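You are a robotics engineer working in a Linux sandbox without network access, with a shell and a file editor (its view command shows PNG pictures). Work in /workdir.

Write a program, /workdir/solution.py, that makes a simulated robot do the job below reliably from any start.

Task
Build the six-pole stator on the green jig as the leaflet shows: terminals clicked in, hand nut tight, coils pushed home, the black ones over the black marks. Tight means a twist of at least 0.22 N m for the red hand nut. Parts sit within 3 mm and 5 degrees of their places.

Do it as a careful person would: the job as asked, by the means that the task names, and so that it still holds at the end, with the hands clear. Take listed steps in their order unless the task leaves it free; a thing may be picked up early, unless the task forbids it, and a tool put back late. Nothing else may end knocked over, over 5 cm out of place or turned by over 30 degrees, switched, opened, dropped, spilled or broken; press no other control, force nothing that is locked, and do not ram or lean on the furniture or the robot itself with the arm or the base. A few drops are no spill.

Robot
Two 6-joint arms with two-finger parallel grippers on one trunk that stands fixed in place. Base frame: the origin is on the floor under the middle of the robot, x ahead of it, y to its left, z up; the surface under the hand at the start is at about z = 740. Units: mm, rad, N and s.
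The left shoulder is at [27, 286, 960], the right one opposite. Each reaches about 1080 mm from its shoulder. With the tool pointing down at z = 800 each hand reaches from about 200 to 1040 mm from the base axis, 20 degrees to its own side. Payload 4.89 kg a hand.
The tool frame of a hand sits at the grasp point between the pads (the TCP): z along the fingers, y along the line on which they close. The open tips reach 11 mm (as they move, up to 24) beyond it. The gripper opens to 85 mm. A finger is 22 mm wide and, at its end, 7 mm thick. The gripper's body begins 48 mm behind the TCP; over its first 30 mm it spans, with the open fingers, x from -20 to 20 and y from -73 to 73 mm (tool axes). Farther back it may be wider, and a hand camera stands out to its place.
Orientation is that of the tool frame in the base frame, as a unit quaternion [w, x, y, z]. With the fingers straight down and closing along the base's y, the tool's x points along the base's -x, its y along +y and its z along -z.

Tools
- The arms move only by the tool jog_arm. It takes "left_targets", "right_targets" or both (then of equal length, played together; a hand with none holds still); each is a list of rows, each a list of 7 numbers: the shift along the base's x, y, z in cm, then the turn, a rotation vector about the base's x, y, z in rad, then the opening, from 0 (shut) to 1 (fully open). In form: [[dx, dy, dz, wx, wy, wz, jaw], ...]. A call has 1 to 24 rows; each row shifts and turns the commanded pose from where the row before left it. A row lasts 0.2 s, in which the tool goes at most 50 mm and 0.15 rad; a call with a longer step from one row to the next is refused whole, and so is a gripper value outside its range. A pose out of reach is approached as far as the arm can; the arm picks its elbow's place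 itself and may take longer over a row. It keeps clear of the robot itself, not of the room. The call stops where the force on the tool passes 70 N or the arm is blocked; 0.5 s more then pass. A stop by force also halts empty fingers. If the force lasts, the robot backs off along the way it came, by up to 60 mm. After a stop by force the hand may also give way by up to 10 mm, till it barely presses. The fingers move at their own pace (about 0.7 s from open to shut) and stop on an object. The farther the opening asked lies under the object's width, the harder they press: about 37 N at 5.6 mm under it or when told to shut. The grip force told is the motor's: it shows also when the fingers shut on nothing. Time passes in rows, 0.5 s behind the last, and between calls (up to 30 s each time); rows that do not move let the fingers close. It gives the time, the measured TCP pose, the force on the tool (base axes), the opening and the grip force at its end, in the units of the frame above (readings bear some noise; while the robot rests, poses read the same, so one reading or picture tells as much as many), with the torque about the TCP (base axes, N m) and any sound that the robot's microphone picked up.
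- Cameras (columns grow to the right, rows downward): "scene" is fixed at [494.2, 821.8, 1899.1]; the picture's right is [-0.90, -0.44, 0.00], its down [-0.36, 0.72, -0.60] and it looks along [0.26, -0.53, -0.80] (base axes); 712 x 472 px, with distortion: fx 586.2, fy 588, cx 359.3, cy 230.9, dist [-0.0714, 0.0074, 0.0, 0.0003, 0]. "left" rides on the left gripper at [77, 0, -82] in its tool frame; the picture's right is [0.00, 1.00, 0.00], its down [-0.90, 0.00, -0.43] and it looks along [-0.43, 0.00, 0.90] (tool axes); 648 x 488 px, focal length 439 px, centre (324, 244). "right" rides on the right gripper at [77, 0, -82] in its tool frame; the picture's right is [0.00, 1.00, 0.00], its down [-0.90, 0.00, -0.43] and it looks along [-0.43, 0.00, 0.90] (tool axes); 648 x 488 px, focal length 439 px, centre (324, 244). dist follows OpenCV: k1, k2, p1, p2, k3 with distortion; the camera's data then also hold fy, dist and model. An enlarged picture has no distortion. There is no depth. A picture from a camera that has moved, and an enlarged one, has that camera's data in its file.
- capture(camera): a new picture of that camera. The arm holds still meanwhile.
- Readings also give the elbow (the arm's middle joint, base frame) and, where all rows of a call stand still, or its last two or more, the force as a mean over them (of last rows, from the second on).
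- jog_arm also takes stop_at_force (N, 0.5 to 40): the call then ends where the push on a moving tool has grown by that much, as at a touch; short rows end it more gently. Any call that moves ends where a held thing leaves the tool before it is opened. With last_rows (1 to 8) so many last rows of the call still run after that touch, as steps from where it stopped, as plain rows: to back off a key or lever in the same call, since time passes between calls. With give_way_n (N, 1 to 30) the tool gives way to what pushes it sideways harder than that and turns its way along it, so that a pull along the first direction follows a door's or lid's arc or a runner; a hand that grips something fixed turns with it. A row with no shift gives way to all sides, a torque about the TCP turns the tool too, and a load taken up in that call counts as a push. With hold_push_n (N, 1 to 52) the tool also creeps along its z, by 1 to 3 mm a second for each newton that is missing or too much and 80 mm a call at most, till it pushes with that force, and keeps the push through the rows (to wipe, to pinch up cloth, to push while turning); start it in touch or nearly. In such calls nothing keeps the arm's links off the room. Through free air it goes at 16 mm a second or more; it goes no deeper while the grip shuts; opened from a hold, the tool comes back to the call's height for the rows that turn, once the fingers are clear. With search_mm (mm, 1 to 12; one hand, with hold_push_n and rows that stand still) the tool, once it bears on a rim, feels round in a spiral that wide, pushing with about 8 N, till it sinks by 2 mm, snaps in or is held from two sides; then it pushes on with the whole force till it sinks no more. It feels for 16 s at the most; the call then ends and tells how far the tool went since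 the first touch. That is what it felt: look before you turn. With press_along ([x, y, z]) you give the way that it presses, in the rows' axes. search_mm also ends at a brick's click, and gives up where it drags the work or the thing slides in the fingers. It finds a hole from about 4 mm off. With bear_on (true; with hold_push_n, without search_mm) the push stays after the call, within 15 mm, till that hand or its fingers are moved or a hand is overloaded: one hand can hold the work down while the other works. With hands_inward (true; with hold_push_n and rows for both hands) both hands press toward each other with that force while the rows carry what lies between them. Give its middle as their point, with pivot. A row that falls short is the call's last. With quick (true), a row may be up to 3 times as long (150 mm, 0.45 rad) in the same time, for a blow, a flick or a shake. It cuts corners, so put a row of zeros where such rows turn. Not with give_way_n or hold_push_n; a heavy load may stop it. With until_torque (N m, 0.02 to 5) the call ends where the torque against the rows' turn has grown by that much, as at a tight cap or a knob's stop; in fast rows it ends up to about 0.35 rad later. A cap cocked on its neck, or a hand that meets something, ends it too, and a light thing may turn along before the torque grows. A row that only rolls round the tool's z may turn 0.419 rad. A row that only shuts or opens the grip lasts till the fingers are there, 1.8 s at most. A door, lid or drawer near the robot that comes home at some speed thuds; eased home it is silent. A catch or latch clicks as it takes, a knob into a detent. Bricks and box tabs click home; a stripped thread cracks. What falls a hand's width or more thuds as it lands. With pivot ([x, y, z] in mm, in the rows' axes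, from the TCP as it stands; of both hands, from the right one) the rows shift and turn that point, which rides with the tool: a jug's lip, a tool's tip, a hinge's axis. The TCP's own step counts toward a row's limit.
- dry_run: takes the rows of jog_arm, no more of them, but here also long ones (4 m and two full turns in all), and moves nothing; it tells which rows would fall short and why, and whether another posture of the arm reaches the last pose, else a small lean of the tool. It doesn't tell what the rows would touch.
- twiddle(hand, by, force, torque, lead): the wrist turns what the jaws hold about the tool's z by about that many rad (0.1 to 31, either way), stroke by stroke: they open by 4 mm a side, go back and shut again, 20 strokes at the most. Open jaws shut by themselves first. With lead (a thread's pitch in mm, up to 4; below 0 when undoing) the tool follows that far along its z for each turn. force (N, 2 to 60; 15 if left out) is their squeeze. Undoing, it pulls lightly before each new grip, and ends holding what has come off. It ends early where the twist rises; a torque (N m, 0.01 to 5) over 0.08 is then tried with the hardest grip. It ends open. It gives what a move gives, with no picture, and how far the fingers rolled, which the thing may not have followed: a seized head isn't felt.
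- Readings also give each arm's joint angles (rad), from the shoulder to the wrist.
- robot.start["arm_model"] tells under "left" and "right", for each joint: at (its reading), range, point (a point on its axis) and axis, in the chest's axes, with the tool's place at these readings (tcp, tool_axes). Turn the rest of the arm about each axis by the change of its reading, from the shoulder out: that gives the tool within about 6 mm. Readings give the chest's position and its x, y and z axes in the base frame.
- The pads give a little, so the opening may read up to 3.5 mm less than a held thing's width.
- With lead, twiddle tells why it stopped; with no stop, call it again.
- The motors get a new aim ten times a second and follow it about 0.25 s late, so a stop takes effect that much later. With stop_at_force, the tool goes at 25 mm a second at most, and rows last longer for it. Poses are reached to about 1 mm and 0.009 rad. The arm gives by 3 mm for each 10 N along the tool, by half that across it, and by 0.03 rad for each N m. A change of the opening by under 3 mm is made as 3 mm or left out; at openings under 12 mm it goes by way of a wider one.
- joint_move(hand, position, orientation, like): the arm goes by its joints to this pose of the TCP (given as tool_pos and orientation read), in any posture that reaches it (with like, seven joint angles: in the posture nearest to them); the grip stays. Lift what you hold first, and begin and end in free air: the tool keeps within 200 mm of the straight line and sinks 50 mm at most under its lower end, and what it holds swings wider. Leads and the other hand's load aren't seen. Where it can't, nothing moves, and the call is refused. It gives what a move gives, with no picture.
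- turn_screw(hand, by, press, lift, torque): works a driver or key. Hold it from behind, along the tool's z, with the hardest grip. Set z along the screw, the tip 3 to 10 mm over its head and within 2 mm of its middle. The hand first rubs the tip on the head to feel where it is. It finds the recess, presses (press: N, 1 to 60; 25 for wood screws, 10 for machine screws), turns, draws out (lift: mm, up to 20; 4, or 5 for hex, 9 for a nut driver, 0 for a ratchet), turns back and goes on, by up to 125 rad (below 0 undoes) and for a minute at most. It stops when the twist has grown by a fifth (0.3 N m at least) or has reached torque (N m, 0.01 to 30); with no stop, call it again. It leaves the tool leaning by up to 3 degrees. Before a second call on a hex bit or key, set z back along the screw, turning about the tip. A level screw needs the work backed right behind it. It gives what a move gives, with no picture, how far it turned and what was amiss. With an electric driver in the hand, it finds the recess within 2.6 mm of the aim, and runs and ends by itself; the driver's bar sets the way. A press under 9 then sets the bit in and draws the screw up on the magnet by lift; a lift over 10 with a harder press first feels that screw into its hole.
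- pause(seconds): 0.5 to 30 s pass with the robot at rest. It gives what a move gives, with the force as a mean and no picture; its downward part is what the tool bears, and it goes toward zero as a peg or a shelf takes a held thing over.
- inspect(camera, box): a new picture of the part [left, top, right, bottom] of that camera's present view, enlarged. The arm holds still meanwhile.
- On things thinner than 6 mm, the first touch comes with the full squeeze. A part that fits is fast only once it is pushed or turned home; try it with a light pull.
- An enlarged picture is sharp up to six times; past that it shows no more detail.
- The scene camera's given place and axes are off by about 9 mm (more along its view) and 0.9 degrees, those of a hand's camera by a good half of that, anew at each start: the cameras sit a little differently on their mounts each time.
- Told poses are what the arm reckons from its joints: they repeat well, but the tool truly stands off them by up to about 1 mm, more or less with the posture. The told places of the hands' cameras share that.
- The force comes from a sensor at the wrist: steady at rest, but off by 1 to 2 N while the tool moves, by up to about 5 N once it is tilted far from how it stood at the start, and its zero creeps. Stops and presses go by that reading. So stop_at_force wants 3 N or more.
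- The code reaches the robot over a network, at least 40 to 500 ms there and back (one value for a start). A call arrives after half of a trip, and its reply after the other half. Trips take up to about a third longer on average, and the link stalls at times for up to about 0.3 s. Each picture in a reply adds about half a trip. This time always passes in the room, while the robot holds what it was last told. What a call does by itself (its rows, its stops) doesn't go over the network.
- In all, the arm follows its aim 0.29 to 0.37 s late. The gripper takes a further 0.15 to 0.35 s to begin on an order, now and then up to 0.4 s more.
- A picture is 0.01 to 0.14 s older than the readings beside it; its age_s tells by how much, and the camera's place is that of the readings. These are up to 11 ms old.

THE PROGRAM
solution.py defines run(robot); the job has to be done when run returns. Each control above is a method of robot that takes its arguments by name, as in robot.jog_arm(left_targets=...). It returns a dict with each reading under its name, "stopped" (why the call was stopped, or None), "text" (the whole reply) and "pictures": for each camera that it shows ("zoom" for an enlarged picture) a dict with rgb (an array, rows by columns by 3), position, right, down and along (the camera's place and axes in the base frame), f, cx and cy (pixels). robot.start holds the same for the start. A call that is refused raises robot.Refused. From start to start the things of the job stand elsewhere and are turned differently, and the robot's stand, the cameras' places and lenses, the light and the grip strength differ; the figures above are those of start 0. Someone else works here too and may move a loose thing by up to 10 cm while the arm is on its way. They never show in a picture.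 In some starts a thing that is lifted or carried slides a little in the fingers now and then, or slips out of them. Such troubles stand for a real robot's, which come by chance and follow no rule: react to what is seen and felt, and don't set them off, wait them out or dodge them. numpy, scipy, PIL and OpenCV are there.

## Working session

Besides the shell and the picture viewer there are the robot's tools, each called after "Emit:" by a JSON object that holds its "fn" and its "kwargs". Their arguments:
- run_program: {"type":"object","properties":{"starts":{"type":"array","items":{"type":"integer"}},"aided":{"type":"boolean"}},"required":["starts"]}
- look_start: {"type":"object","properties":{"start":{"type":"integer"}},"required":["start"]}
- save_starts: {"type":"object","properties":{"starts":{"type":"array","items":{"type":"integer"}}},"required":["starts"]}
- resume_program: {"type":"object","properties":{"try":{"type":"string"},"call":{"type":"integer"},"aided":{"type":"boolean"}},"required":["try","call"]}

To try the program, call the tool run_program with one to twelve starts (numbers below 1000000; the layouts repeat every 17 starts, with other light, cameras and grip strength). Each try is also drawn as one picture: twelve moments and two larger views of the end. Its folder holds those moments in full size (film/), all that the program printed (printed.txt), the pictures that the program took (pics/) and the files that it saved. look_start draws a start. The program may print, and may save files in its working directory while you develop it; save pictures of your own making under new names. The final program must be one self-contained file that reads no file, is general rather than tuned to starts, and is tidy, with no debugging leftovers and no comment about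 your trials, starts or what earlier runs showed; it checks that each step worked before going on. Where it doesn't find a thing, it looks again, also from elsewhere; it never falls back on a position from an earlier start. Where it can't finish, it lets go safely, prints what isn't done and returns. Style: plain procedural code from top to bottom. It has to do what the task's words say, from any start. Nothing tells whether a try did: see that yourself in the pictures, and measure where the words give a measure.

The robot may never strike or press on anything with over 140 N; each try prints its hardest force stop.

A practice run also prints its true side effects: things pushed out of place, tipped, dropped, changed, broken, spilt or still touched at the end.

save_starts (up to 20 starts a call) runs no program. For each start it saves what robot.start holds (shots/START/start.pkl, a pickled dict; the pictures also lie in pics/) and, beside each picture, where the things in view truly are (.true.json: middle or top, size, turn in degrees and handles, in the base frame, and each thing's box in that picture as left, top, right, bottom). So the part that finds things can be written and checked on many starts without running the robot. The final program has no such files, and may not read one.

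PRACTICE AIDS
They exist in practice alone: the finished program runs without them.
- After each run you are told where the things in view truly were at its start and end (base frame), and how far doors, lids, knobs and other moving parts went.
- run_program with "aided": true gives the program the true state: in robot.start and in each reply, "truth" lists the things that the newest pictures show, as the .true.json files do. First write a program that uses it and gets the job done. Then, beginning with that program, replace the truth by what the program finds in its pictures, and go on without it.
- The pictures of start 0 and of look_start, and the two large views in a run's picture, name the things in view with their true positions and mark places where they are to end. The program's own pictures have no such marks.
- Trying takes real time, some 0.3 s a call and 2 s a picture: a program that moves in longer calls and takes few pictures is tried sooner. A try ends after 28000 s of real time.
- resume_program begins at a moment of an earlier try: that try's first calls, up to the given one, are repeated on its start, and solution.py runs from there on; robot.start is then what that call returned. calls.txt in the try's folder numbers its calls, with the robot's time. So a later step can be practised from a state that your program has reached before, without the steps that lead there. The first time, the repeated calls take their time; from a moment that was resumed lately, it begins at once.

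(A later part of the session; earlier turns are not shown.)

```bash
cd /workdir && ls && wc -l src/* dev/* && cat src/a_geom.py src/b_parts.py
```

```text
dev
pics
runs
shots
solution.py
src
start0
   218 src/a_geom.py
   151 src/b_parts.py
   167 src/c_fit.py
   177 src/d_arm.py
   111 src/e_survey.py
   249 src/f_find.py
   171 src/g_plan.py
   119 src/h_handle.py
   186 src/i_build.py
    55 dev/base.py
    21 dev/col.py
    20 dev/col2.py
    96 dev/dbg.py
    30 dev/e1.py
    17 dev/e2.py
    20 dev/e3.py
    22 dev/lg.py
    11 dev/m_he.py
    29 dev/m_he2.py
    24 dev/m_jig.py
    23 dev/m_leaf.py
    59 dev/m_parts.py
    33 dev/m_rack.py
    46 dev/meas.py
     2 dev/mk.sh
    13 dev/mont.py
     9 dev/res.sh
    28 dev/t_find.py
    32 dev/t_plan.py
  2139 total
import functools
import math

import cv2
import numpy as np
from scipy.optimize import least_squares
from scipy.spatial.transform import Rotation

# ----------------------------------------------------------------------------
# Poses are 4 x 4 matrices; lengths are in mm, angles in rad.
# ----------------------------------------------------------------------------

X, Y, Z = np.eye(3)
DOWN = np.diag([-1.0, 1.0, -1.0])
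DEG = math.pi / 180


def dot(a, b):
    return np.einsum("...i,...i->...", a, b)


def unit(v):
    v = np.asarray(v, float)
    return v / np.sqrt(dot(v, v) + 1e-24)[..., None]


def turn(vector):
    return cv2.Rodrigues(np.asarray(vector, float))[0]


def turn_of(R):
    return Rotation.from_matrix(R).as_rotvec()


def turn_between(a, b):
    """The smallest rotation that takes direction a to direction b."""
    axis = np.cross(a, b)
    if np.linalg.norm(axis) < 1e-6 and a @ b < 0:
        return turn(math.pi * unit(np.cross(a, X if abs(a[0]) < 0.7 else Y)))
    return turn(unit(axis) * math.atan2(np.linalg.norm(axis), a @ b))


def pose(p=(0, 0, 0), R=None):
    T = np.eye(4)
    T[:3, 3] = p
    if R is not None:
        T[:3, :3] = R
    return T


def spin(angle):
    return pose(R=turn(angle * Z))


def inverse(T):
    return np.linalg.inv(T)


def place(T, points):
    return np.asarray(points, float) @ T[:3, :3].T + T[:3, 3]


def shifted(T, by):
    return pose(T[:3, 3] + by, T[:3, :3])


def gap(A, B):
    """Distance and angle between two poses."""
    return np.linalg.norm(A[:3, 3] - B[:3, 3]), np.linalg.norm(turn_of(A[:3, :3].T @ B[:3, :3]))


def wrap(angle, period=2 * math.pi):
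    return (angle + period / 2) % period - period / 2


def heading(angle):
    return np.array([math.cos(angle), math.sin(angle), 0.0])


# ----------------------------------------------------------------------------
# Shapes. A shape holds points on its edges, for matching with pictures, and
# slabs (outlines with a thickness), for hidden lines and clearances.
# ----------------------------------------------------------------------------

GRID = 0.25
PROBES = np.linspace(0.01, 0.99, 12)[:, None]


def circle(radius, at=(0, 0)):
    a = np.linspace(0, 2 * math.pi, 48 if radius > 6 else 32, endpoint=False)
    return np.c_[at[0] + radius * np.cos(a), at[1] + radius * np.sin(a)]


def rectangle(x0, x1, y0, y1):
    return np.array([[x0, y0], [x1, y0], [x1, y1], [x0, y1]], float)


def turned(outline, angle):
    return np.asarray(outline, float) @ turn(angle * Z)[:2, :2].T


def edge_points(a, b, side1, side2, spacing=1.0):
    """Rows of point, tangent and the two faces' normals along the edges from a to b."""
    rows = []
    for p, q, n1, n2 in zip(a, b, side1, side2):
        count = max(1, round(np.linalg.norm(q - p) / spacing))
        along = (np.arange(count)[:, None] + 0.5) / count
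        rows.append(np.c_[p + along * (q - p), np.tile(np.r_[unit(q - p), n1, n2], (count, 1))])
    return np.vstack(rows)


def skin(rings, ends=(-1, 1), spacing=1.0):
    """Edges of the surface through (outline, z) rings; ends are the end faces' normals, 0 for none."""
    rings = [np.c_[outline, np.full(len(outline), z)] for outline, z in rings]
    faces = [unit(np.cross(np.roll(a + b, -1, 0) - a - b, b - a)) for a, b in zip(rings, rings[1:])]
    sides = [np.tile(ends[0] * Z, (len(rings[0]), 1))] + faces + [np.tile(ends[1] * Z, (len(rings[0]), 1))]
    rows = [edge_points(ring, np.roll(ring, -1, 0), sides[k], sides[k + 1], spacing)
            for k, ring in enumerate(rings) if sides[k].any() and sides[k + 1].any()]
    rows += [edge_points(a, b, np.roll(face, 1, 0), face, spacing)
             for a, b, face in zip(rings, rings[1:], faces) if abs(a[0, 2] - b[0, 2]) > 0.7]
    return np.vstack(rows)


def slab(outline, z0, z1, holes=()):
    """A solid as a map of the distance from its outline, between two heights."""
    corner = outline.min(0) - 12
    mask = np.zeros(np.ceil((outline.max(0) + 12 - corner) / GRID).astype(int)[::-1], np.uint8)
    for value, line in [(1, outline)] + [(0, hole) for hole in holes]:
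        cv2.fillPoly(mask, [np.round((line - corner) / GRID * 16).astype(np.int32)], value, shift=4)
    distance = (cv2.distanceTransform(1 - mask, cv2.DIST_L2, 5) - cv2.distanceTransform(mask, cv2.DIST_L2, 5)) * GRID
    low, high = np.r_[outline.min(0), z0], np.r_[outline.max(0), z1]
    return dict(map=distance, corner=corner, low=low, high=high, back=np.eye(4),
                middle=(low + high) / 2, radius=np.linalg.norm(high - low) / 2)


def moved_slabs(slabs, T):
    back = inverse(T)
    return [dict(piece, back=piece["back"] @ back, middle=place(T, piece["middle"])) for piece in slabs]


def prism(outline, z0, z1, holes=(), spacing=1.0):
    edges = [skin([(outline, z0), (outline, z1)], spacing=spacing)]
    edges += [skin([(hole[::-1], z0), (hole[::-1], z1)], spacing=min(spacing, 1.0)) for hole in holes]
    return dict(edges=np.vstack(edges), slabs=[slab(outline, z0, z1, holes)])


def lathe(profile, spacing=1.0):
    """A turned part from its (radius, z) profile, bottom to top."""
    unit_circle = circle(max(r for r, _ in profile)) / max(r for r, _ in profile)
    slabs = [slab(circle(min(r0, r1)), z0, z1) for (r0, z0), (r1, z1) in zip(profile, profile[1:]) if z1 > z0]
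    return dict(edges=skin([(r * unit_circle, z) for r, z in profile], spacing=spacing), slabs=slabs)


def marking(outline, z, spacing=1.0):
    ring = np.c_[outline, np.full(len(outline), z)]
    up = np.tile(Z, (len(ring), 1))
    return dict(edges=edge_points(ring, np.roll(ring, -1, 0), up, up, spacing), slabs=[])


def moved(shape, T):
    edges = (shape["edges"].reshape(-1, 4, 3) @ T[:3, :3].T).reshape(-1, 12)
    edges[:, :3] += T[:3, 3]
    return dict(edges=edges, slabs=moved_slabs(shape["slabs"], T))


def joined(*shapes):
    return dict(edges=np.vstack([s["edges"] for s in shapes]), slabs=[b for s in shapes for b in s["slabs"]])


def outline_distance(piece, x, y):
    """Distance of points, in the slab's frame, from its outline; below zero inside."""
    rows, columns = piece["map"].shape
    u, v = (x - piece["corner"][0]) / GRID + 0.5, (y - piece["corner"][1]) / GRID + 0.5
    inner_u, inner_v = np.minimum(np.maximum(u, 0), columns - 1), np.minimum(np.maximum(v, 0), rows - 1)
    return piece["map"][inner_v.astype(int), inner_u.astype(int)] + GRID * np.hypot(u - inner_u, v - inner_v)


def clearance(slabs, points, enough=20.0):
    """The least distance of the points from the slabs, up to enough; below zero if one lies inside."""
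    least = enough
    points = np.ascontiguousarray(points.T)
    low, high = points.min(1), points.max(1)
    for piece in slabs:
        if math.dist(piece["middle"], np.minimum(np.maximum(piece["middle"], low), high)) > piece["radius"] + least:
            continue
        local = piece["back"][:3, :3] @ points + piece["back"][:3, 3:]
        beyond = np.maximum(piece["low"][:, None] - local, local - piece["high"][:, None])
        near = beyond.max(0) < least
        if near.any():
            across, along = outline_distance(piece, local[0, near], local[1, near]), beyond[2, near]
            outside = np.hypot(np.maximum(across, 0), np.maximum(along, 0))
            least = min(least, (outside + np.minimum(np.maximum(across, along), 0)).min())
    return least


def hidden(slabs, points, eye, margin=0.0):
    """Which points have a slab between them and the eye."""
    covered = np.zeros(len(points), bool)
    if not len(points) or not slabs:
        return covered
    points = np.ascontiguousarray(points.T)
    middle = points.mean(1)
    spread, sight = np.linalg.norm(points - middle[:, None], axis=0).max(), eye - middle
    aside = np.array([piece["middle"] for piece in slabs]) - middle
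    aside -= np.clip(aside @ sight / (sight @ sight), 0, 1)[:, None] * sight
    for piece, distance in zip(slabs, np.linalg.norm(aside, axis=1)):
        if distance > piece["radius"] + spread + margin:
            continue
        start = piece["back"][:3, :3] @ points + piece["back"][:3, 3:]
        ray = place(piece["back"], eye)[:, None] - start + 1e-9
        a, b = (piece["low"][:, None] - margin - start) / ray, (piece["high"][:, None] + margin - start) / ray
        enter, leave = np.maximum(np.minimum(a, b).max(0), 0), np.minimum(np.maximum(a, b).min(0), 1)
        cut = np.flatnonzero((leave > enter) & ~covered)
        if len(cut):
            steps = enter[cut] + (leave - enter)[cut] * PROBES
            x, y = start[:2, None, cut] + steps * ray[:2, None, cut]
            covered[cut] = (outline_distance(piece, x, y) < margin - 0.3).any(0)
    return covered


# ----------------------------------------------------------------------------
# The parts, the jig and the gripper. In the jig's frame the origin lies on the
# seat of the first pack, the black marks along x and the key along -y.
# ----------------------------------------------------------------------------

PACK_HEIGHT, PLATE_HEIGHT, COLLAR_HEIGHT, NUT_HEIGHT = 4.6, 6.0, 20.0, 21.0
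STACK_TOP = 3 * PACK_HEIGHT
PLATE_TOP = STACK_TOP + PLATE_HEIGHT
COLLAR_TOP = PLATE_TOP + COLLAR_HEIGHT
JIG_HEIGHT, JIG_BASE, MANDREL_TOP, STUD_TOP = 40.0, -28.0, 19.7, 53.6
PEDESTAL_HEIGHT = 14.0
RIVET_HOLES = [21.2 * heading(a * DEG) for a in (90, 210, 330)]
TERMINAL_HOLES = [21.3 * heading(a * DEG) for a in (30, 150, 270)]


def keyed_bore():
    a = np.linspace(-80 * DEG, 260 * DEG, 46)
    return np.vstack([13.9 * np.c_[np.cos(a), np.sin(a)], [[-2.45, -16.7], [2.45, -16.7]]])


def rounded(half_width, half_height, radius):
    return np.array([[sx * (half_width - radius) + radius * math.cos(a), sy * (half_height - radius) + radius * math.sin(a)]
                     for k, (sx, sy) in enumerate([(1, 1), (-1, 1), (-1, -1), (1, -1)])
                     for a in (np.linspace(0, 90, 5) + 90 * k) * DEG])


def sixfold(sector):
    return np.vstack([turned(sector, k * 60 * DEG) for k in range(6)])


def pack_shape():
    pole = [[28, -6], [50.5, -6], [53, -4.5], [53, 4.5], [50.5, 6], [28, 6], [28, 16.17]]
    return prism(sixfold(pole), 0, PACK_HEIGHT, [keyed_bore()] + [circle(3.0, at) for at in RIVET_HOLES])


def plate_shape():
    holes = [keyed_bore()] + [circle(5.2, at) for at in RIVET_HOLES] + [circle(2.0, at) for at in TERMINAL_HOLES]
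    return prism(circle(27.5), 0, PLATE_HEIGHT, holes, 0.7)


def nut_shape(radius=18.5, flute_at=21.4, flute=6.4):
    lobe = 30 * DEG - math.acos((radius ** 2 + flute_at ** 2 - flute ** 2) / (2 * radius * flute_at))
    half = math.acos((flute ** 2 + flute_at ** 2 - radius ** 2) / (2 * flute * flute_at))
    sector = [radius * heading(a) for a in np.linspace(-lobe, lobe, 5)]
    sector += [flute_at * heading(30 * DEG) - flute * heading(30 * DEG + a) for a in np.linspace(half, -half, 9)[1:-1]]
    return joined(prism(sixfold(np.array(sector)[:, :2]), 7, NUT_HEIGHT, [circle(4.35)], 0.7),
                  prism(circle(10.0), 0, 7, [circle(3.6)], 0.7))


def coil_shape():
    """The window runs along x; the flanges' long sides stand along z."""
    flange, winding, window = rounded(13.45, 14.5, 2.0), rounded(12.4, 13.6, 4.7), [rectangle(-7.35, 7.35, -8.45, 8.45)]
    core = dict(edges=skin([(winding, -8.4), (winding, 8.4)], (1, -1), 0.7), slabs=[slab(winding, -8.4, 8.4)])
    return moved(joined(prism(flange, -10, -8.4, window, 0.7), prism(flange, 8.4, 10, window, 0.7), core),
                 pose(R=np.array([Y, Z, X]).T))


def jig_shape():
    marks = [marking(side * outline, JIG_BASE + 0.3) for side in (1, -1)
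             for outline in (rectangle(43.77, 71.58, -12.12, 12.12), rectangle(46.7, 68.66, -8.4, 8.4))]
    holes = [marking(circle(3.2, at), 0) for at in RIVET_HOLES]
    base = dict(edges=np.zeros((0, 12)), slabs=[slab(rectangle(-75, 75, -75, 75), -JIG_HEIGHT, JIG_BASE)])
    return joined(base, *marks, *holes, lathe([(26.87, JIG_BASE + 0.3), (26.87, 0)]),
                  lathe([(13.6, 0), (13.6, 16.95), (11.2, MANDREL_TOP)]), prism(rectangle(-2, 2, -16.2, -13), 0, 15.4),
                  lathe([(3.95, MANDREL_TOP), (3.95, 51.6), (3.0, STUD_TOP)]))


def leaflet_shape():
    """The origin lies on the table under the middle of the leaflet's foot; it leans toward x."""
    prints = [rectangle(86.5, 155.5, 10, 78.5), np.array([[-15.5, 11], [8.5, 65], [-59.5, 84], [-87.5, 29.5]])]
    sheet = joined(*[marking(outline, 0, 3.0) for outline in prints + [rectangle(-210, 210, 0, 297)]])
    sheet["slabs"] = [slab(rectangle(-210, 210, 0, 297), -150, -0.5)]
    return moved(sheet, pose((0, 0, 5), turn(-90 * DEG * Z) @ turn(60 * DEG * X)))


def rack_shape():
    screws = [dict(edges=np.zeros((0, 12)), slabs=[slab(circle(5, (x, y)), 5, 7.5)]) for x in (-20, 20) for y in (-41, 41)]
    return joined(prism(rectangle(-28, 28, -49, 49), 0, 5), prism(rectangle(-11, 11, -49, 49), 5, 12.5), *screws,
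                  *[marking(circle(2.6, (0, y)), 12.5) for y in (-36, 0, 36)])


JIG, LEAFLET, RACK = jig_shape(), leaflet_shape(), rack_shape()
PEDESTAL = lathe([(22, 0), (22, PEDESTAL_HEIGHT), (12, PEDESTAL_HEIGHT), (12, 19), (5, 19), (5, 22)])
KEYWAY = marking(keyed_bore()[[-3, -2, -1, 0]], 0, 0.3)
SHAPES = {
    "pack": pack_shape(),
    "rivet": lathe([(1.35, 0), (2.5, 3), (2.5, 20), (4.7, 20), (4.7, 23.4), (4.1, 24)], 0.4),
    "plate": plate_shape(),
    "terminal": lathe([(0.8, 0), (1.76, 1.8), (1.76, 5), (4.4, 5), (4.4, 14), (3, 14), (3, 17), (4.4, 17), (4.4, 19)], 0.4),
    "collar": prism(circle(16.0), 0, COLLAR_HEIGHT, [circle(4.75)], 0.7),
    "nut": nut_shape(),
    "black coil": coil_shape(),
    "copper coil": coil_shape(),
}

# How each part can lie: its direction that points up, and the turn after which it looks the same.
COIL_RESTS = [(Z, 180), (Y, 180), (X, 180)]
RESTS = {
    "pack": [(Z, 60)],
    "rivet": [(Z, 0), (unit([1, 0, 0.15]), 360), (-Z, 0)],
    "plate": [(Z, 120)],
    "terminal": [(X, 360), (-Z, 0)],
    "collar": [(Z, 0), (X, 180)],
    "nut": [(Z, 60), (-Z, 60), (Y, 360)],
    "black coil": COIL_RESTS,
    "copper coil": COIL_RESTS,
}
POINTS = {kind: shape["edges"][:, :3].copy() for kind, shape in SHAPES.items()}
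MIDDLES = {kind: (points.min(0) + points.max(0)) / 2 for kind, points in POINTS.items()}
SIZES = {kind: np.linalg.norm(points - MIDDLES[kind], axis=1).max() for kind, points in POINTS.items()}


def resting(kind, up, yaw=0.0, at=(0, 0, 0)):
    """The pose of a part that lies with this side up, its middle over a point of a level surface."""
    T = spin(yaw) @ pose(R=turn_between(up, Z))
    return shifted(T, at - np.r_[place(T, MIDDLES[kind])[:2], (POINTS[kind] @ T[2, :3]).min()])


def block(x0, x1, y0, y1, z0, z1, spacing):
    """A box as a slab and as points on its faces."""
    axes = [np.linspace(a, b, math.ceil((b - a) / spacing) + 1) for a, b in ((x0, x1), (y0, y1), (z0, z1))]
    points = np.stack(np.meshgrid(*axes), -1).reshape(-1, 3)
    on_face = np.any(np.isclose(points, (x0, y0, z0)) | np.isclose(points, (x1, y1, z1)), axis=1)
    return slab(rectangle(x0, x1, y0, y1), z0, z1), points[on_face]


FINGER = [block(-11, 11, 0, 7, -37.5, 0, 2.8), block(-7.5, 7.5, 7, 14, -42, -5, 3.5),
          block(-14, 14, 0, 27, -58, -38, 5), block(-20, 20, 0, 45, -90, -58, 7)]
HAND = [block(-20, 20, -60, 60, -78, -48, 7), block(-45, 45, -45, 45, -240, -78, 12),
        block(45, 98, -18, 18, -115, -68, 7)]


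def tip_reach(opening):
    """How far the fingertips lie beyond the TCP at this opening."""
    return math.sqrt(57.15 ** 2 - (opening / 2 - 5.9) ** 2) - 32.9


def finger_frames(opening):
    return [spin(a) @ pose((0, opening / 2, tip_reach(opening))) for a in (0, math.pi)]


def finger_slabs(T, opening):
    return [piece for frame in finger_frames(opening) for piece in moved_slabs([piece for piece, _ in FINGER], T @ frame)]


@functools.lru_cache(maxsize=256)
def gripper_points(opening):
    return np.vstack([place(frame, points) for frame in finger_frames(opening) for _, points in FINGER]
                     + [points for _, points in HAND])
```

```bash
cd /workdir && cat src/c_fit.py src/d_arm.py
```

```text
# ----------------------------------------------------------------------------
# Matching shapes with pictures. A view is a picture with its camera's pose.
# ----------------------------------------------------------------------------

def project(view, points):
    """Pixel positions and depths of points."""
    local = place(inverse(view["T"]), points)
    depth = np.maximum(local[..., 2], 1.0)
    return view["f"] * local[..., :2] / depth[..., None] + view["centre"], depth


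def point_at(view, pixel, height):
    """Where the ray through a pixel meets a level plane."""
    ray = view["T"][:3, :3] @ np.r_[(np.asarray(pixel) - view["centre"]) / view["f"], 1.0]
    return view["T"][:3, 3] + ray * (height - view["T"][2, 3]) / min(ray[2], -1e-3)


def in_frame(view, pixels, border=3):
    u, v = pixels[..., 0], pixels[..., 1]
    return (np.minimum(u, view["rgb"].shape[1] - 1 - u) > border) & (np.minimum(v, view["rgb"].shape[0] - 1 - v) > border)


def visible_edges(view, shape, T, cover=(), most=600):
    """Points and tangents, in the shape's frame, of the edges that the view shows."""
    eye = place(inverse(T), view["T"][:3, 3])
    points, tangents, side1, side2 = shape["edges"].reshape(-1, 4, 3).transpose(1, 0, 2)
    rays = unit(eye - points)
    face1, face2, bend = dot(rays, side1), dot(rays, side2), dot(side1, side2)
    keep = (face1 * face2 < 0) | (((bend < 0.85) | (bend > 0.99999)) & (face1 > 0) & (face2 > 0))
    keep = np.flatnonzero(keep & (np.abs(dot(rays, tangents)) < 0.95))
    keep = keep[in_frame(view, project(view, place(T, points[keep]))[0])]
    keep = keep[np.linspace(0, len(keep) - 1, min(len(keep), most)).astype(int)]
    keep = keep[~hidden(shape["slabs"], points[keep] + 0.25 * unit(side1[keep] + side2[keep]) + 0.3 * rays[keep], eye)]
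    keep = keep[~hidden(view["fingers"] + list(cover), place(T, points[keep]), view["T"][:3, 3], 0.7)]
    return points[keep], tangents[keep]


def edge_normals(view, T, points, tangents):
    pixels, depth = project(view, place(T, points))
    along = unit(project(view, place(T, points + 0.1 * tangents))[0] - pixels)
    return pixels, np.c_[-along[:, 1], along[:, 0]], depth


def smooth_image(view):
    if "smooth" not in view:
        view["smooth"] = cv2.GaussianBlur(view["rgb"].astype(np.float32), (0, 0), 0.7)
    return view["smooth"]


def edge_offsets(view, pixels, normals, reach):
    """How far along each normal the likeliest edge lies, in pixels, and how sure it is (0 to 1)."""
    steps = np.arange(-math.ceil(reach) - 2, math.ceil(reach) + 2.1, 0.5)
    profile = 0
    for aside in (-1.5, 0.0, 1.5):
        spots = (pixels + aside * normals[:, ::-1] * [1, -1])[:, None] + steps[:, None] * normals[:, None]
        profile = profile + cv2.remap(smooth_image(view), spots.astype(np.float32), None, cv2.INTER_CUBIC,
                                      borderMode=cv2.BORDER_REPLICATE) / 3
    change = profile[:, 3:] - profile[:, :-3]
    slope = np.sqrt(dot(change, change)) / 1.5
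    middle = slope[:, 1:-1]
    at = (steps[3:] + steps[:-3])[1:-1] / 2
    peak = (middle >= slope[:, :-2]) & (middle > slope[:, 2:])
    merit = peak * np.sqrt(middle) * np.exp(-(at / reach) ** 2)
    best, row = merit.argmax(1), np.arange(len(pixels))
    before, here, after = slope[row, best], slope[row, best + 1], slope[row, best + 2]
    fraction = np.clip(0.5 * (before - after) / np.minimum(before - 2 * here + after, -1e-6), -0.5, 0.5)
    return at[best] + 0.5 * fraction, peak[row, best] * np.clip((here - 2.0) / 6.0, 0, 1)


def fit(views, shape, start, spread, reach=(2.0, 1.2, 0.7, 0.4, 0.3), cover=(), axes=None, most=600):
    """Pulls the shape's edges onto those in the views.

    spread tells how far the pose may leave start: three shifts and three turns, along axes.
    Returns the pose and the share of the visible edges that were found.
    """
    T, axes = start.copy(), np.eye(3) if axes is None else axes
    stiffness = np.diag(1 / np.asarray(spread, float) ** 2)
    share = 0.0
    for width in reach:
        marks = []
        for view in views:
            points, tangents = visible_edges(view, shape, T, cover, most)
            if len(points) < 8:
                continue
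            pixels, normals, depth = edge_normals(view, T, points, tangents)
            pixel_reach = max(1.6, width * view["f"] / np.median(depth))
            offsets, sure = edge_offsets(view, pixels, normals, pixel_reach)
            marks.append((view, points, normals, pixels + offsets[:, None] * normals, sure, pixel_reach))
        if not marks:
            return start, 0.0
        for _ in range(3):
            away = np.r_[(T[:3, 3] - start[:3, 3]) @ axes, turn_of(T[:3, :3] @ start[:3, :3].T) @ axes]
            left, right, found = stiffness.copy(), -stiffness @ away, []
            for view, points, normals, targets, sure, pixel_reach in marks:
                world = place(T, points)
                pixels, depth = project(view, world)
                miss = dot(targets - pixels, normals)
                slant = dot(view["centre"] - pixels, normals)
                pull = (np.c_[view["f"] * normals, slant] / depth[:, None]) @ view["T"][:3, :3].T
                rows = np.c_[pull @ axes, np.cross(world - T[:3, 3], pull) @ axes]
                scale = max(0.5, 0.35 * pixel_reach)
                weight = 0.15 * sure / (1 + (miss / scale) ** 2) ** 2 / scale ** 2
                left += rows.T @ (rows * weight[:, None])
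                right += rows.T @ (weight * miss)
                found.append((sure > 0.15) & (np.abs(miss) < np.maximum(0.9, 0.2 * view["f"] / depth)))
            step = np.linalg.solve(left, right)
            T = pose(T[:3, 3] + axes @ step[:3], turn(axes @ step[3:]) @ T[:3, :3])
        share = np.concatenate(found).mean()
    return T, share


def edge_maps(view, scale):
    """For eight directions, how clearly an edge runs through each pixel of the shrunk picture."""
    if ("maps", scale) not in view:
        small = cv2.resize(view["rgb"].astype(np.float32), None, fx=scale, fy=scale, interpolation=cv2.INTER_AREA)
        small = cv2.GaussianBlur(small, (0, 0), 0.6)
        dx, dy = cv2.Sobel(small, -1, 1, 0) / 8, cv2.Sobel(small, -1, 0, 1) / 8
        xx, xy, yy = dot(dx, dx), dot(dx, dy), dot(dy, dy)
        strength = np.sqrt(xx + yy)
        strength = np.maximum(strength - 2.0, 0) / (strength + 6.0)
        cosine, sine = (xx - yy) / (xx + yy + 1e-6), 2 * xy / (xx + yy + 1e-6)
        agree = [0.5 + 0.5 * math.cos(a) * cosine + 0.5 * math.sin(a) * sine for a in np.arange(8) * math.pi / 4]
        view["maps", scale] = [cv2.GaussianBlur(strength * np.square(share * share), (0, 0), 0.6) for share in agree]
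    return view["maps", scale]


def seek(view, shape, guesses, span, grain=0.6, cover=(), plane=Z, peaks=1):
    """Slides each guessed pose over the picture by up to span; returns (score, pose), best first."""
    depth = project(view, guesses[0][:3, 3])[1]
    scale = min(1.0, round(depth / view["f"] / grain, 2))
    room = math.ceil(span * view["f"] / depth * scale)
    padded = [cv2.copyMakeBorder(m, *[room + 1] * 4, cv2.BORDER_CONSTANT, value=0) for m in edge_maps(view, scale)]
    results = []
    for T in guesses:
        points, tangents = visible_edges(view, shape, T, cover, 240)
        if len(points) < 12:
            continue
        pixels, normals, _ = edge_normals(view, T, points, tangents)
        cells = np.round((pixels + 0.5) * scale + 0.5).astype(int)
        kinds = np.round(np.arctan2(normals[:, 1], normals[:, 0]) * 8 / math.pi).astype(int) % 8
        total = np.zeros((2 * room + 1, 2 * room + 1), np.float32)
        for (u, v), k in zip(cells, kinds):
            total += padded[k][v:v + 2 * room + 1, u:u + 2 * room + 1]
        for _ in range(peaks):
            v, u = np.unravel_index(total.argmax(), total.shape)
            pixel = project(view, T[:3, 3])[0] + np.array([u - room, v - room]) / scale
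            ray = view["T"][:3, :3] @ np.r_[(pixel - view["centre"]) / view["f"], 1.0]
            at = view["T"][:3, 3] + ray * ((T[:3, 3] - view["T"][:3, 3]) @ plane) / (ray @ plane)
            results.append((total[v, u] / (len(cells) + 10), pose(at, T[:3, :3])))
            cv2.circle(total, (int(u), int(v)), 12, 0, -1)
    return sorted(results, key=lambda result: -result[0])


def sweep(view, shape, guesses, grain, peaks):
    """Like seek, but over the whole view, which it redraws as seen from far above the shape's top."""
    top = place(guesses[0], shape["edges"][:, :3])[:, 2].max()
    middle = point_at(view, view["centre"], top)
    span = min(450.0, 0.9 * np.linalg.norm(middle - view["T"][:3, 3]))
    steps = np.arange(-span, span, grain)
    points = middle + np.dstack([*np.meshgrid(steps, -steps), np.zeros((len(steps), len(steps)))])
    pixels, depth = project(view, points)
    blurred = cv2.GaussianBlur(view["rgb"], (0, 0), 0.4 * grain * view["f"] / np.median(depth))
    above = dict(rgb=cv2.remap(blurred, pixels.astype(np.float32), None, cv2.INTER_LINEAR, borderMode=cv2.BORDER_REPLICATE),
                 f=1e4 / grain, centre=np.full(2, span / grain), T=pose(middle + 1e4 * Z, turn(math.pi * X)), fingers=[])
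    return seek(above, shape, [shifted(T, np.r_[middle[:2], 0]) for T in guesses], span, grain, peaks=peaks)


# ----------------------------------------------------------------------------
# Moving the arms and taking pictures.
# ----------------------------------------------------------------------------

HANDS = ("left", "right")
FULL_OPENING = 85.0
CAMERA_MOUNT = pose((77, 0, -82), np.array([Y, unit([-0.9023, 0, -0.431]), unit([-0.431, 0, 0.9023])]).T)
ROLL_LIMIT = 2.9
TRAVEL_HEIGHT = 125.0

cell = {}   # the robot, its last reply, the table's height, the jig's pose and what lies about
arms = {}   # for each hand: its build, its commanded pose and opening, and its camera's corrections


def set_up(robot):
    cell.update(robot=robot, reply=robot.start, table=740.0, jig=None, parts=[], fixtures=[], built=[], heard=0)
    for hand in HANDS:
        model = robot.start["arm_model"][hand]
        points, axes = np.array(model["point"]), np.array(model["axis"])
        arms[hand] = dict(
            base=points[0] + robot.start["chest position"],
            span=sum(np.linalg.norm(np.cross(b - a, axes[1])) for a, b in (points[[1, 3]], points[[3, 4]])),
            offset=(points[6] - points[0]) @ axes[1], wrist=abs((points[6] - points[5]) @ axes[5]),
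            length=abs((np.array(model["tcp"]) - points[5]) @ axes[6]),
            opening=FULL_OPENING, mount=np.eye(4), shift=np.zeros(3), bias=np.zeros(3), parked=False, busy=False)
        arms[hand]["aim"] = tool_pose(hand)


def other(hand):
    return HANDS[1 - HANDS.index(hand)]


def tool_pose(hand):
    w, x, y, z = cell["reply"][hand + "_orientation"]
    return pose(cell["reply"][hand + "_tool_pos"] + arms[hand]["bias"], Rotation.from_quat([x, y, z, w]).as_matrix())


def opening_of(hand):
    return cell["reply"][hand + "_opening"]


def force_on(hand):
    return np.array(cell["reply"][hand + "_contact_force"])


def posture(hand, T):
    """How far the arm is stretched (1 is straight) and how far its wrist is rolled at one pose or many."""
    arm = arms[hand]
    wrist = T[..., :3, 3] - arm["length"] * T[..., :3, 2] - arm["base"]
    swing = np.arctan2(wrist[..., 1], wrist[..., 0]) - np.arcsin(
        arm["offset"] / np.maximum(np.hypot(wrist[..., 0], wrist[..., 1]), abs(arm["offset"])))
    side = np.stack([-np.sin(swing), np.cos(swing), 0 * swing], -1)
    ahead = unit(np.cross(T[..., :3, 2], side))
    stretch = np.linalg.norm(wrist - arm["wrist"] * ahead - arm["offset"] * side, axis=-1) / arm["span"]
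    return stretch, np.arctan2(dot(ahead, T[..., :3, 1]), -dot(ahead, T[..., :3, 0]))


def reachable(hand, T, most=0.985):
    stretch, roll = posture(hand, T)
    return (stretch > 0.3) & (stretch < most) & (np.abs(roll) < ROLL_LIMIT)


def poses_between(hand, A, B, step):
    """Poses along the straight line, with the wrist rolling the way that its joint allows."""
    rolls = [posture(hand, T)[1] for T in (A, B)]
    first, last = [T[:3, :3] @ turn(-roll * Z) for T, roll in zip((A, B), rolls)]
    swing = turn_of(last @ first.T)
    count = max(1, math.ceil(gap(A, B)[0] / step), math.ceil((np.linalg.norm(swing) + abs(rolls[1] - rolls[0])) / 0.145))
    return [pose(A[:3, 3] + s * (B - A)[:3, 3], turn(s * swing) @ first @ turn((rolls[0] + s * (rolls[1] - rolls[0])) * Z))
            for s in np.arange(1, count + 1) / count]


def jog(hand, waypoints=(), opening=None, step=40.0, rest=1, **options):
    """Moves through the waypoints and rests for some rows. Returns why it was stopped, if it was."""
    arm = arms[hand]
    if opening is not None:
        arm["opening"] = min(FULL_OPENING, max(0.0, opening))
    path = [arm["aim"]]
    for T in waypoints:
        if not np.allclose(path[-1], T):
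            path += poses_between(hand, path[-1], T, step)
    path += [path[-1]] * rest
    for first in range(0, len(path) - 1, 24):
        piece = path[first:first + 25]
        rows = [[*((B - A)[:3, 3] / 10).tolist(), *turn_of(B[:3, :3] @ A[:3, :3].T).tolist(), arm["opening"] / FULL_OPENING]
                for A, B in zip(piece, piece[1:])]
        cell["reply"] = cell["robot"].jog_arm(**{hand + "_targets": rows}, **options)
        cell["heard"] += cell["reply"]["text"].lower().count("click")
        distance, angle = gap(piece[-1], tool_pose(hand))
        lost = distance > 1.3 + 0.3 * np.linalg.norm(force_on(hand)) or angle > 0.02
        arm["aim"] = tool_pose(hand) if cell["reply"]["stopped"] or lost else piece[-1]
        if cell["reply"]["stopped"]:
            return cell["reply"]["stopped"]
    return None


def move_by(hand, by, step=10.0, **options):
    return jog(hand, [shifted(arms[hand]["aim"], by)], step=step, **options)


def set_opening(hand, opening):
    return jog(hand, opening=opening, rest=1)


def sync(hand):
    """In free air, takes the measured pose as the one that further moves start from."""
    arms[hand]["aim"] = tool_pose(hand)


def lifted(T, height):
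    """The pose, raised if need be until the fingertips are this far over the table."""
    return shifted(T, max(0.0, cell["table"] + height - place(T, (0, 0, 24))[2]) * Z)


def room_at(T, opening=FULL_OPENING):
    return clearance(cell["fixtures"], place(T, gripper_points(opening)))


def travel(hand, T, opening=None, height=TRAVEL_HEIGHT, step=40.0):
    """Goes up, across and down to a pose in free air, by a detour if a fixture stands in the way."""
    if not arms[other(hand)]["parked"] and not arms[other(hand)]["busy"]:
        park(other(hand))
    arms[hand]["parked"] = False
    start, end = lifted(arms[hand]["aim"], height), lifted(T, height)
    way = [start, end]
    if min(room_at(P) for P in poses_between(hand, start, end, 40.0)[::2]) < min(12, room_at(start) - 1, room_at(end) - 1):
        way = [start, shifted(start, -90 * X), shifted(end, -90 * X), end]
    stopped = jog(hand, way + [T], opening, step, rest=2)
    sync(hand)
    return stopped


def park(hand):
    T = pose((430, math.copysign(480, arms[hand]["base"][1]), cell["table"] + 270), DOWN)
    start = lifted(arms[hand]["aim"], TRAVEL_HEIGHT + 30)
    jog(hand, [start, shifted(start, -60 * unit((start[:3, 3] - arms[hand]["base"]) * [1, 1, 0])), T])
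    sync(hand)
    arms[hand]["parked"] = True


def camera_pose(hand, T):
    return T @ CAMERA_MOUNT @ arms[hand]["mount"]


def look(hand, point=None, radius=None):
    """A view from the hand's camera: whole, or enlarged to show this much about a point."""
    if point is None:
        picture = cell["robot"].capture(camera=hand)["pictures"][hand]
    else:
        whole = cell["robot"].start["pictures"][hand]
        size = np.array(whole["rgb"].shape[1::-1])
        now = dict(T=camera_pose(hand, tool_pose(hand)), f=whole["f"], centre=np.array([whole["cx"], whole["cy"]]))
        pixel, depth = project(now, point)
        half = size * np.clip(radius * whole["f"] / depth / size[1], 1 / 12, 0.49)
        middle = np.clip(pixel, half, size - half)
        picture = cell["robot"].inspect(camera=hand, box=np.r_[middle - half, middle + half].tolist())["pictures"]["zoom"]
    axes = Rotation.from_matrix(np.array([picture["right"], picture["down"], picture["along"]]).T).as_matrix()
    tool = pose(picture["position"] + arms[hand]["shift"], axes) @ inverse(CAMERA_MOUNT)
    change = tool[:3, 3] - tool_pose(hand)[:3, 3]
    arms[hand]["bias"] = arms[hand]["bias"] + change
    arms[hand]["aim"] = shifted(arms[hand]["aim"], change)
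    return dict(rgb=picture["rgb"], f=picture["f"], centre=np.array([picture["cx"], picture["cy"]]) - 0.5, hand=hand,
                tool=tool, T=camera_pose(hand, tool), fingers=finger_slabs(tool, opening_of(hand)))


def viewing_pose(hand, point, distance, roll=0.0, lean=0.0, swing=0.0):
    """A reachable pose that shows the point just above the picture's middle, leaning no more than it must."""
    toward = point - arms[hand]["base"]
    yaw = math.atan2(toward[1], toward[0]) + swing
    for tilt in np.arange(lean, 1.2, 0.1):
        R = turn(yaw * Z) @ turn(-tilt * Y) @ DOWN @ turn(roll * Z)
        T = pose(point - R @ place(CAMERA_MOUNT, distance * unit([0, -0.12, 1])), R)
        if reachable(hand, T, 0.97) and room_at(T) > 12:
            return T
    return None
```

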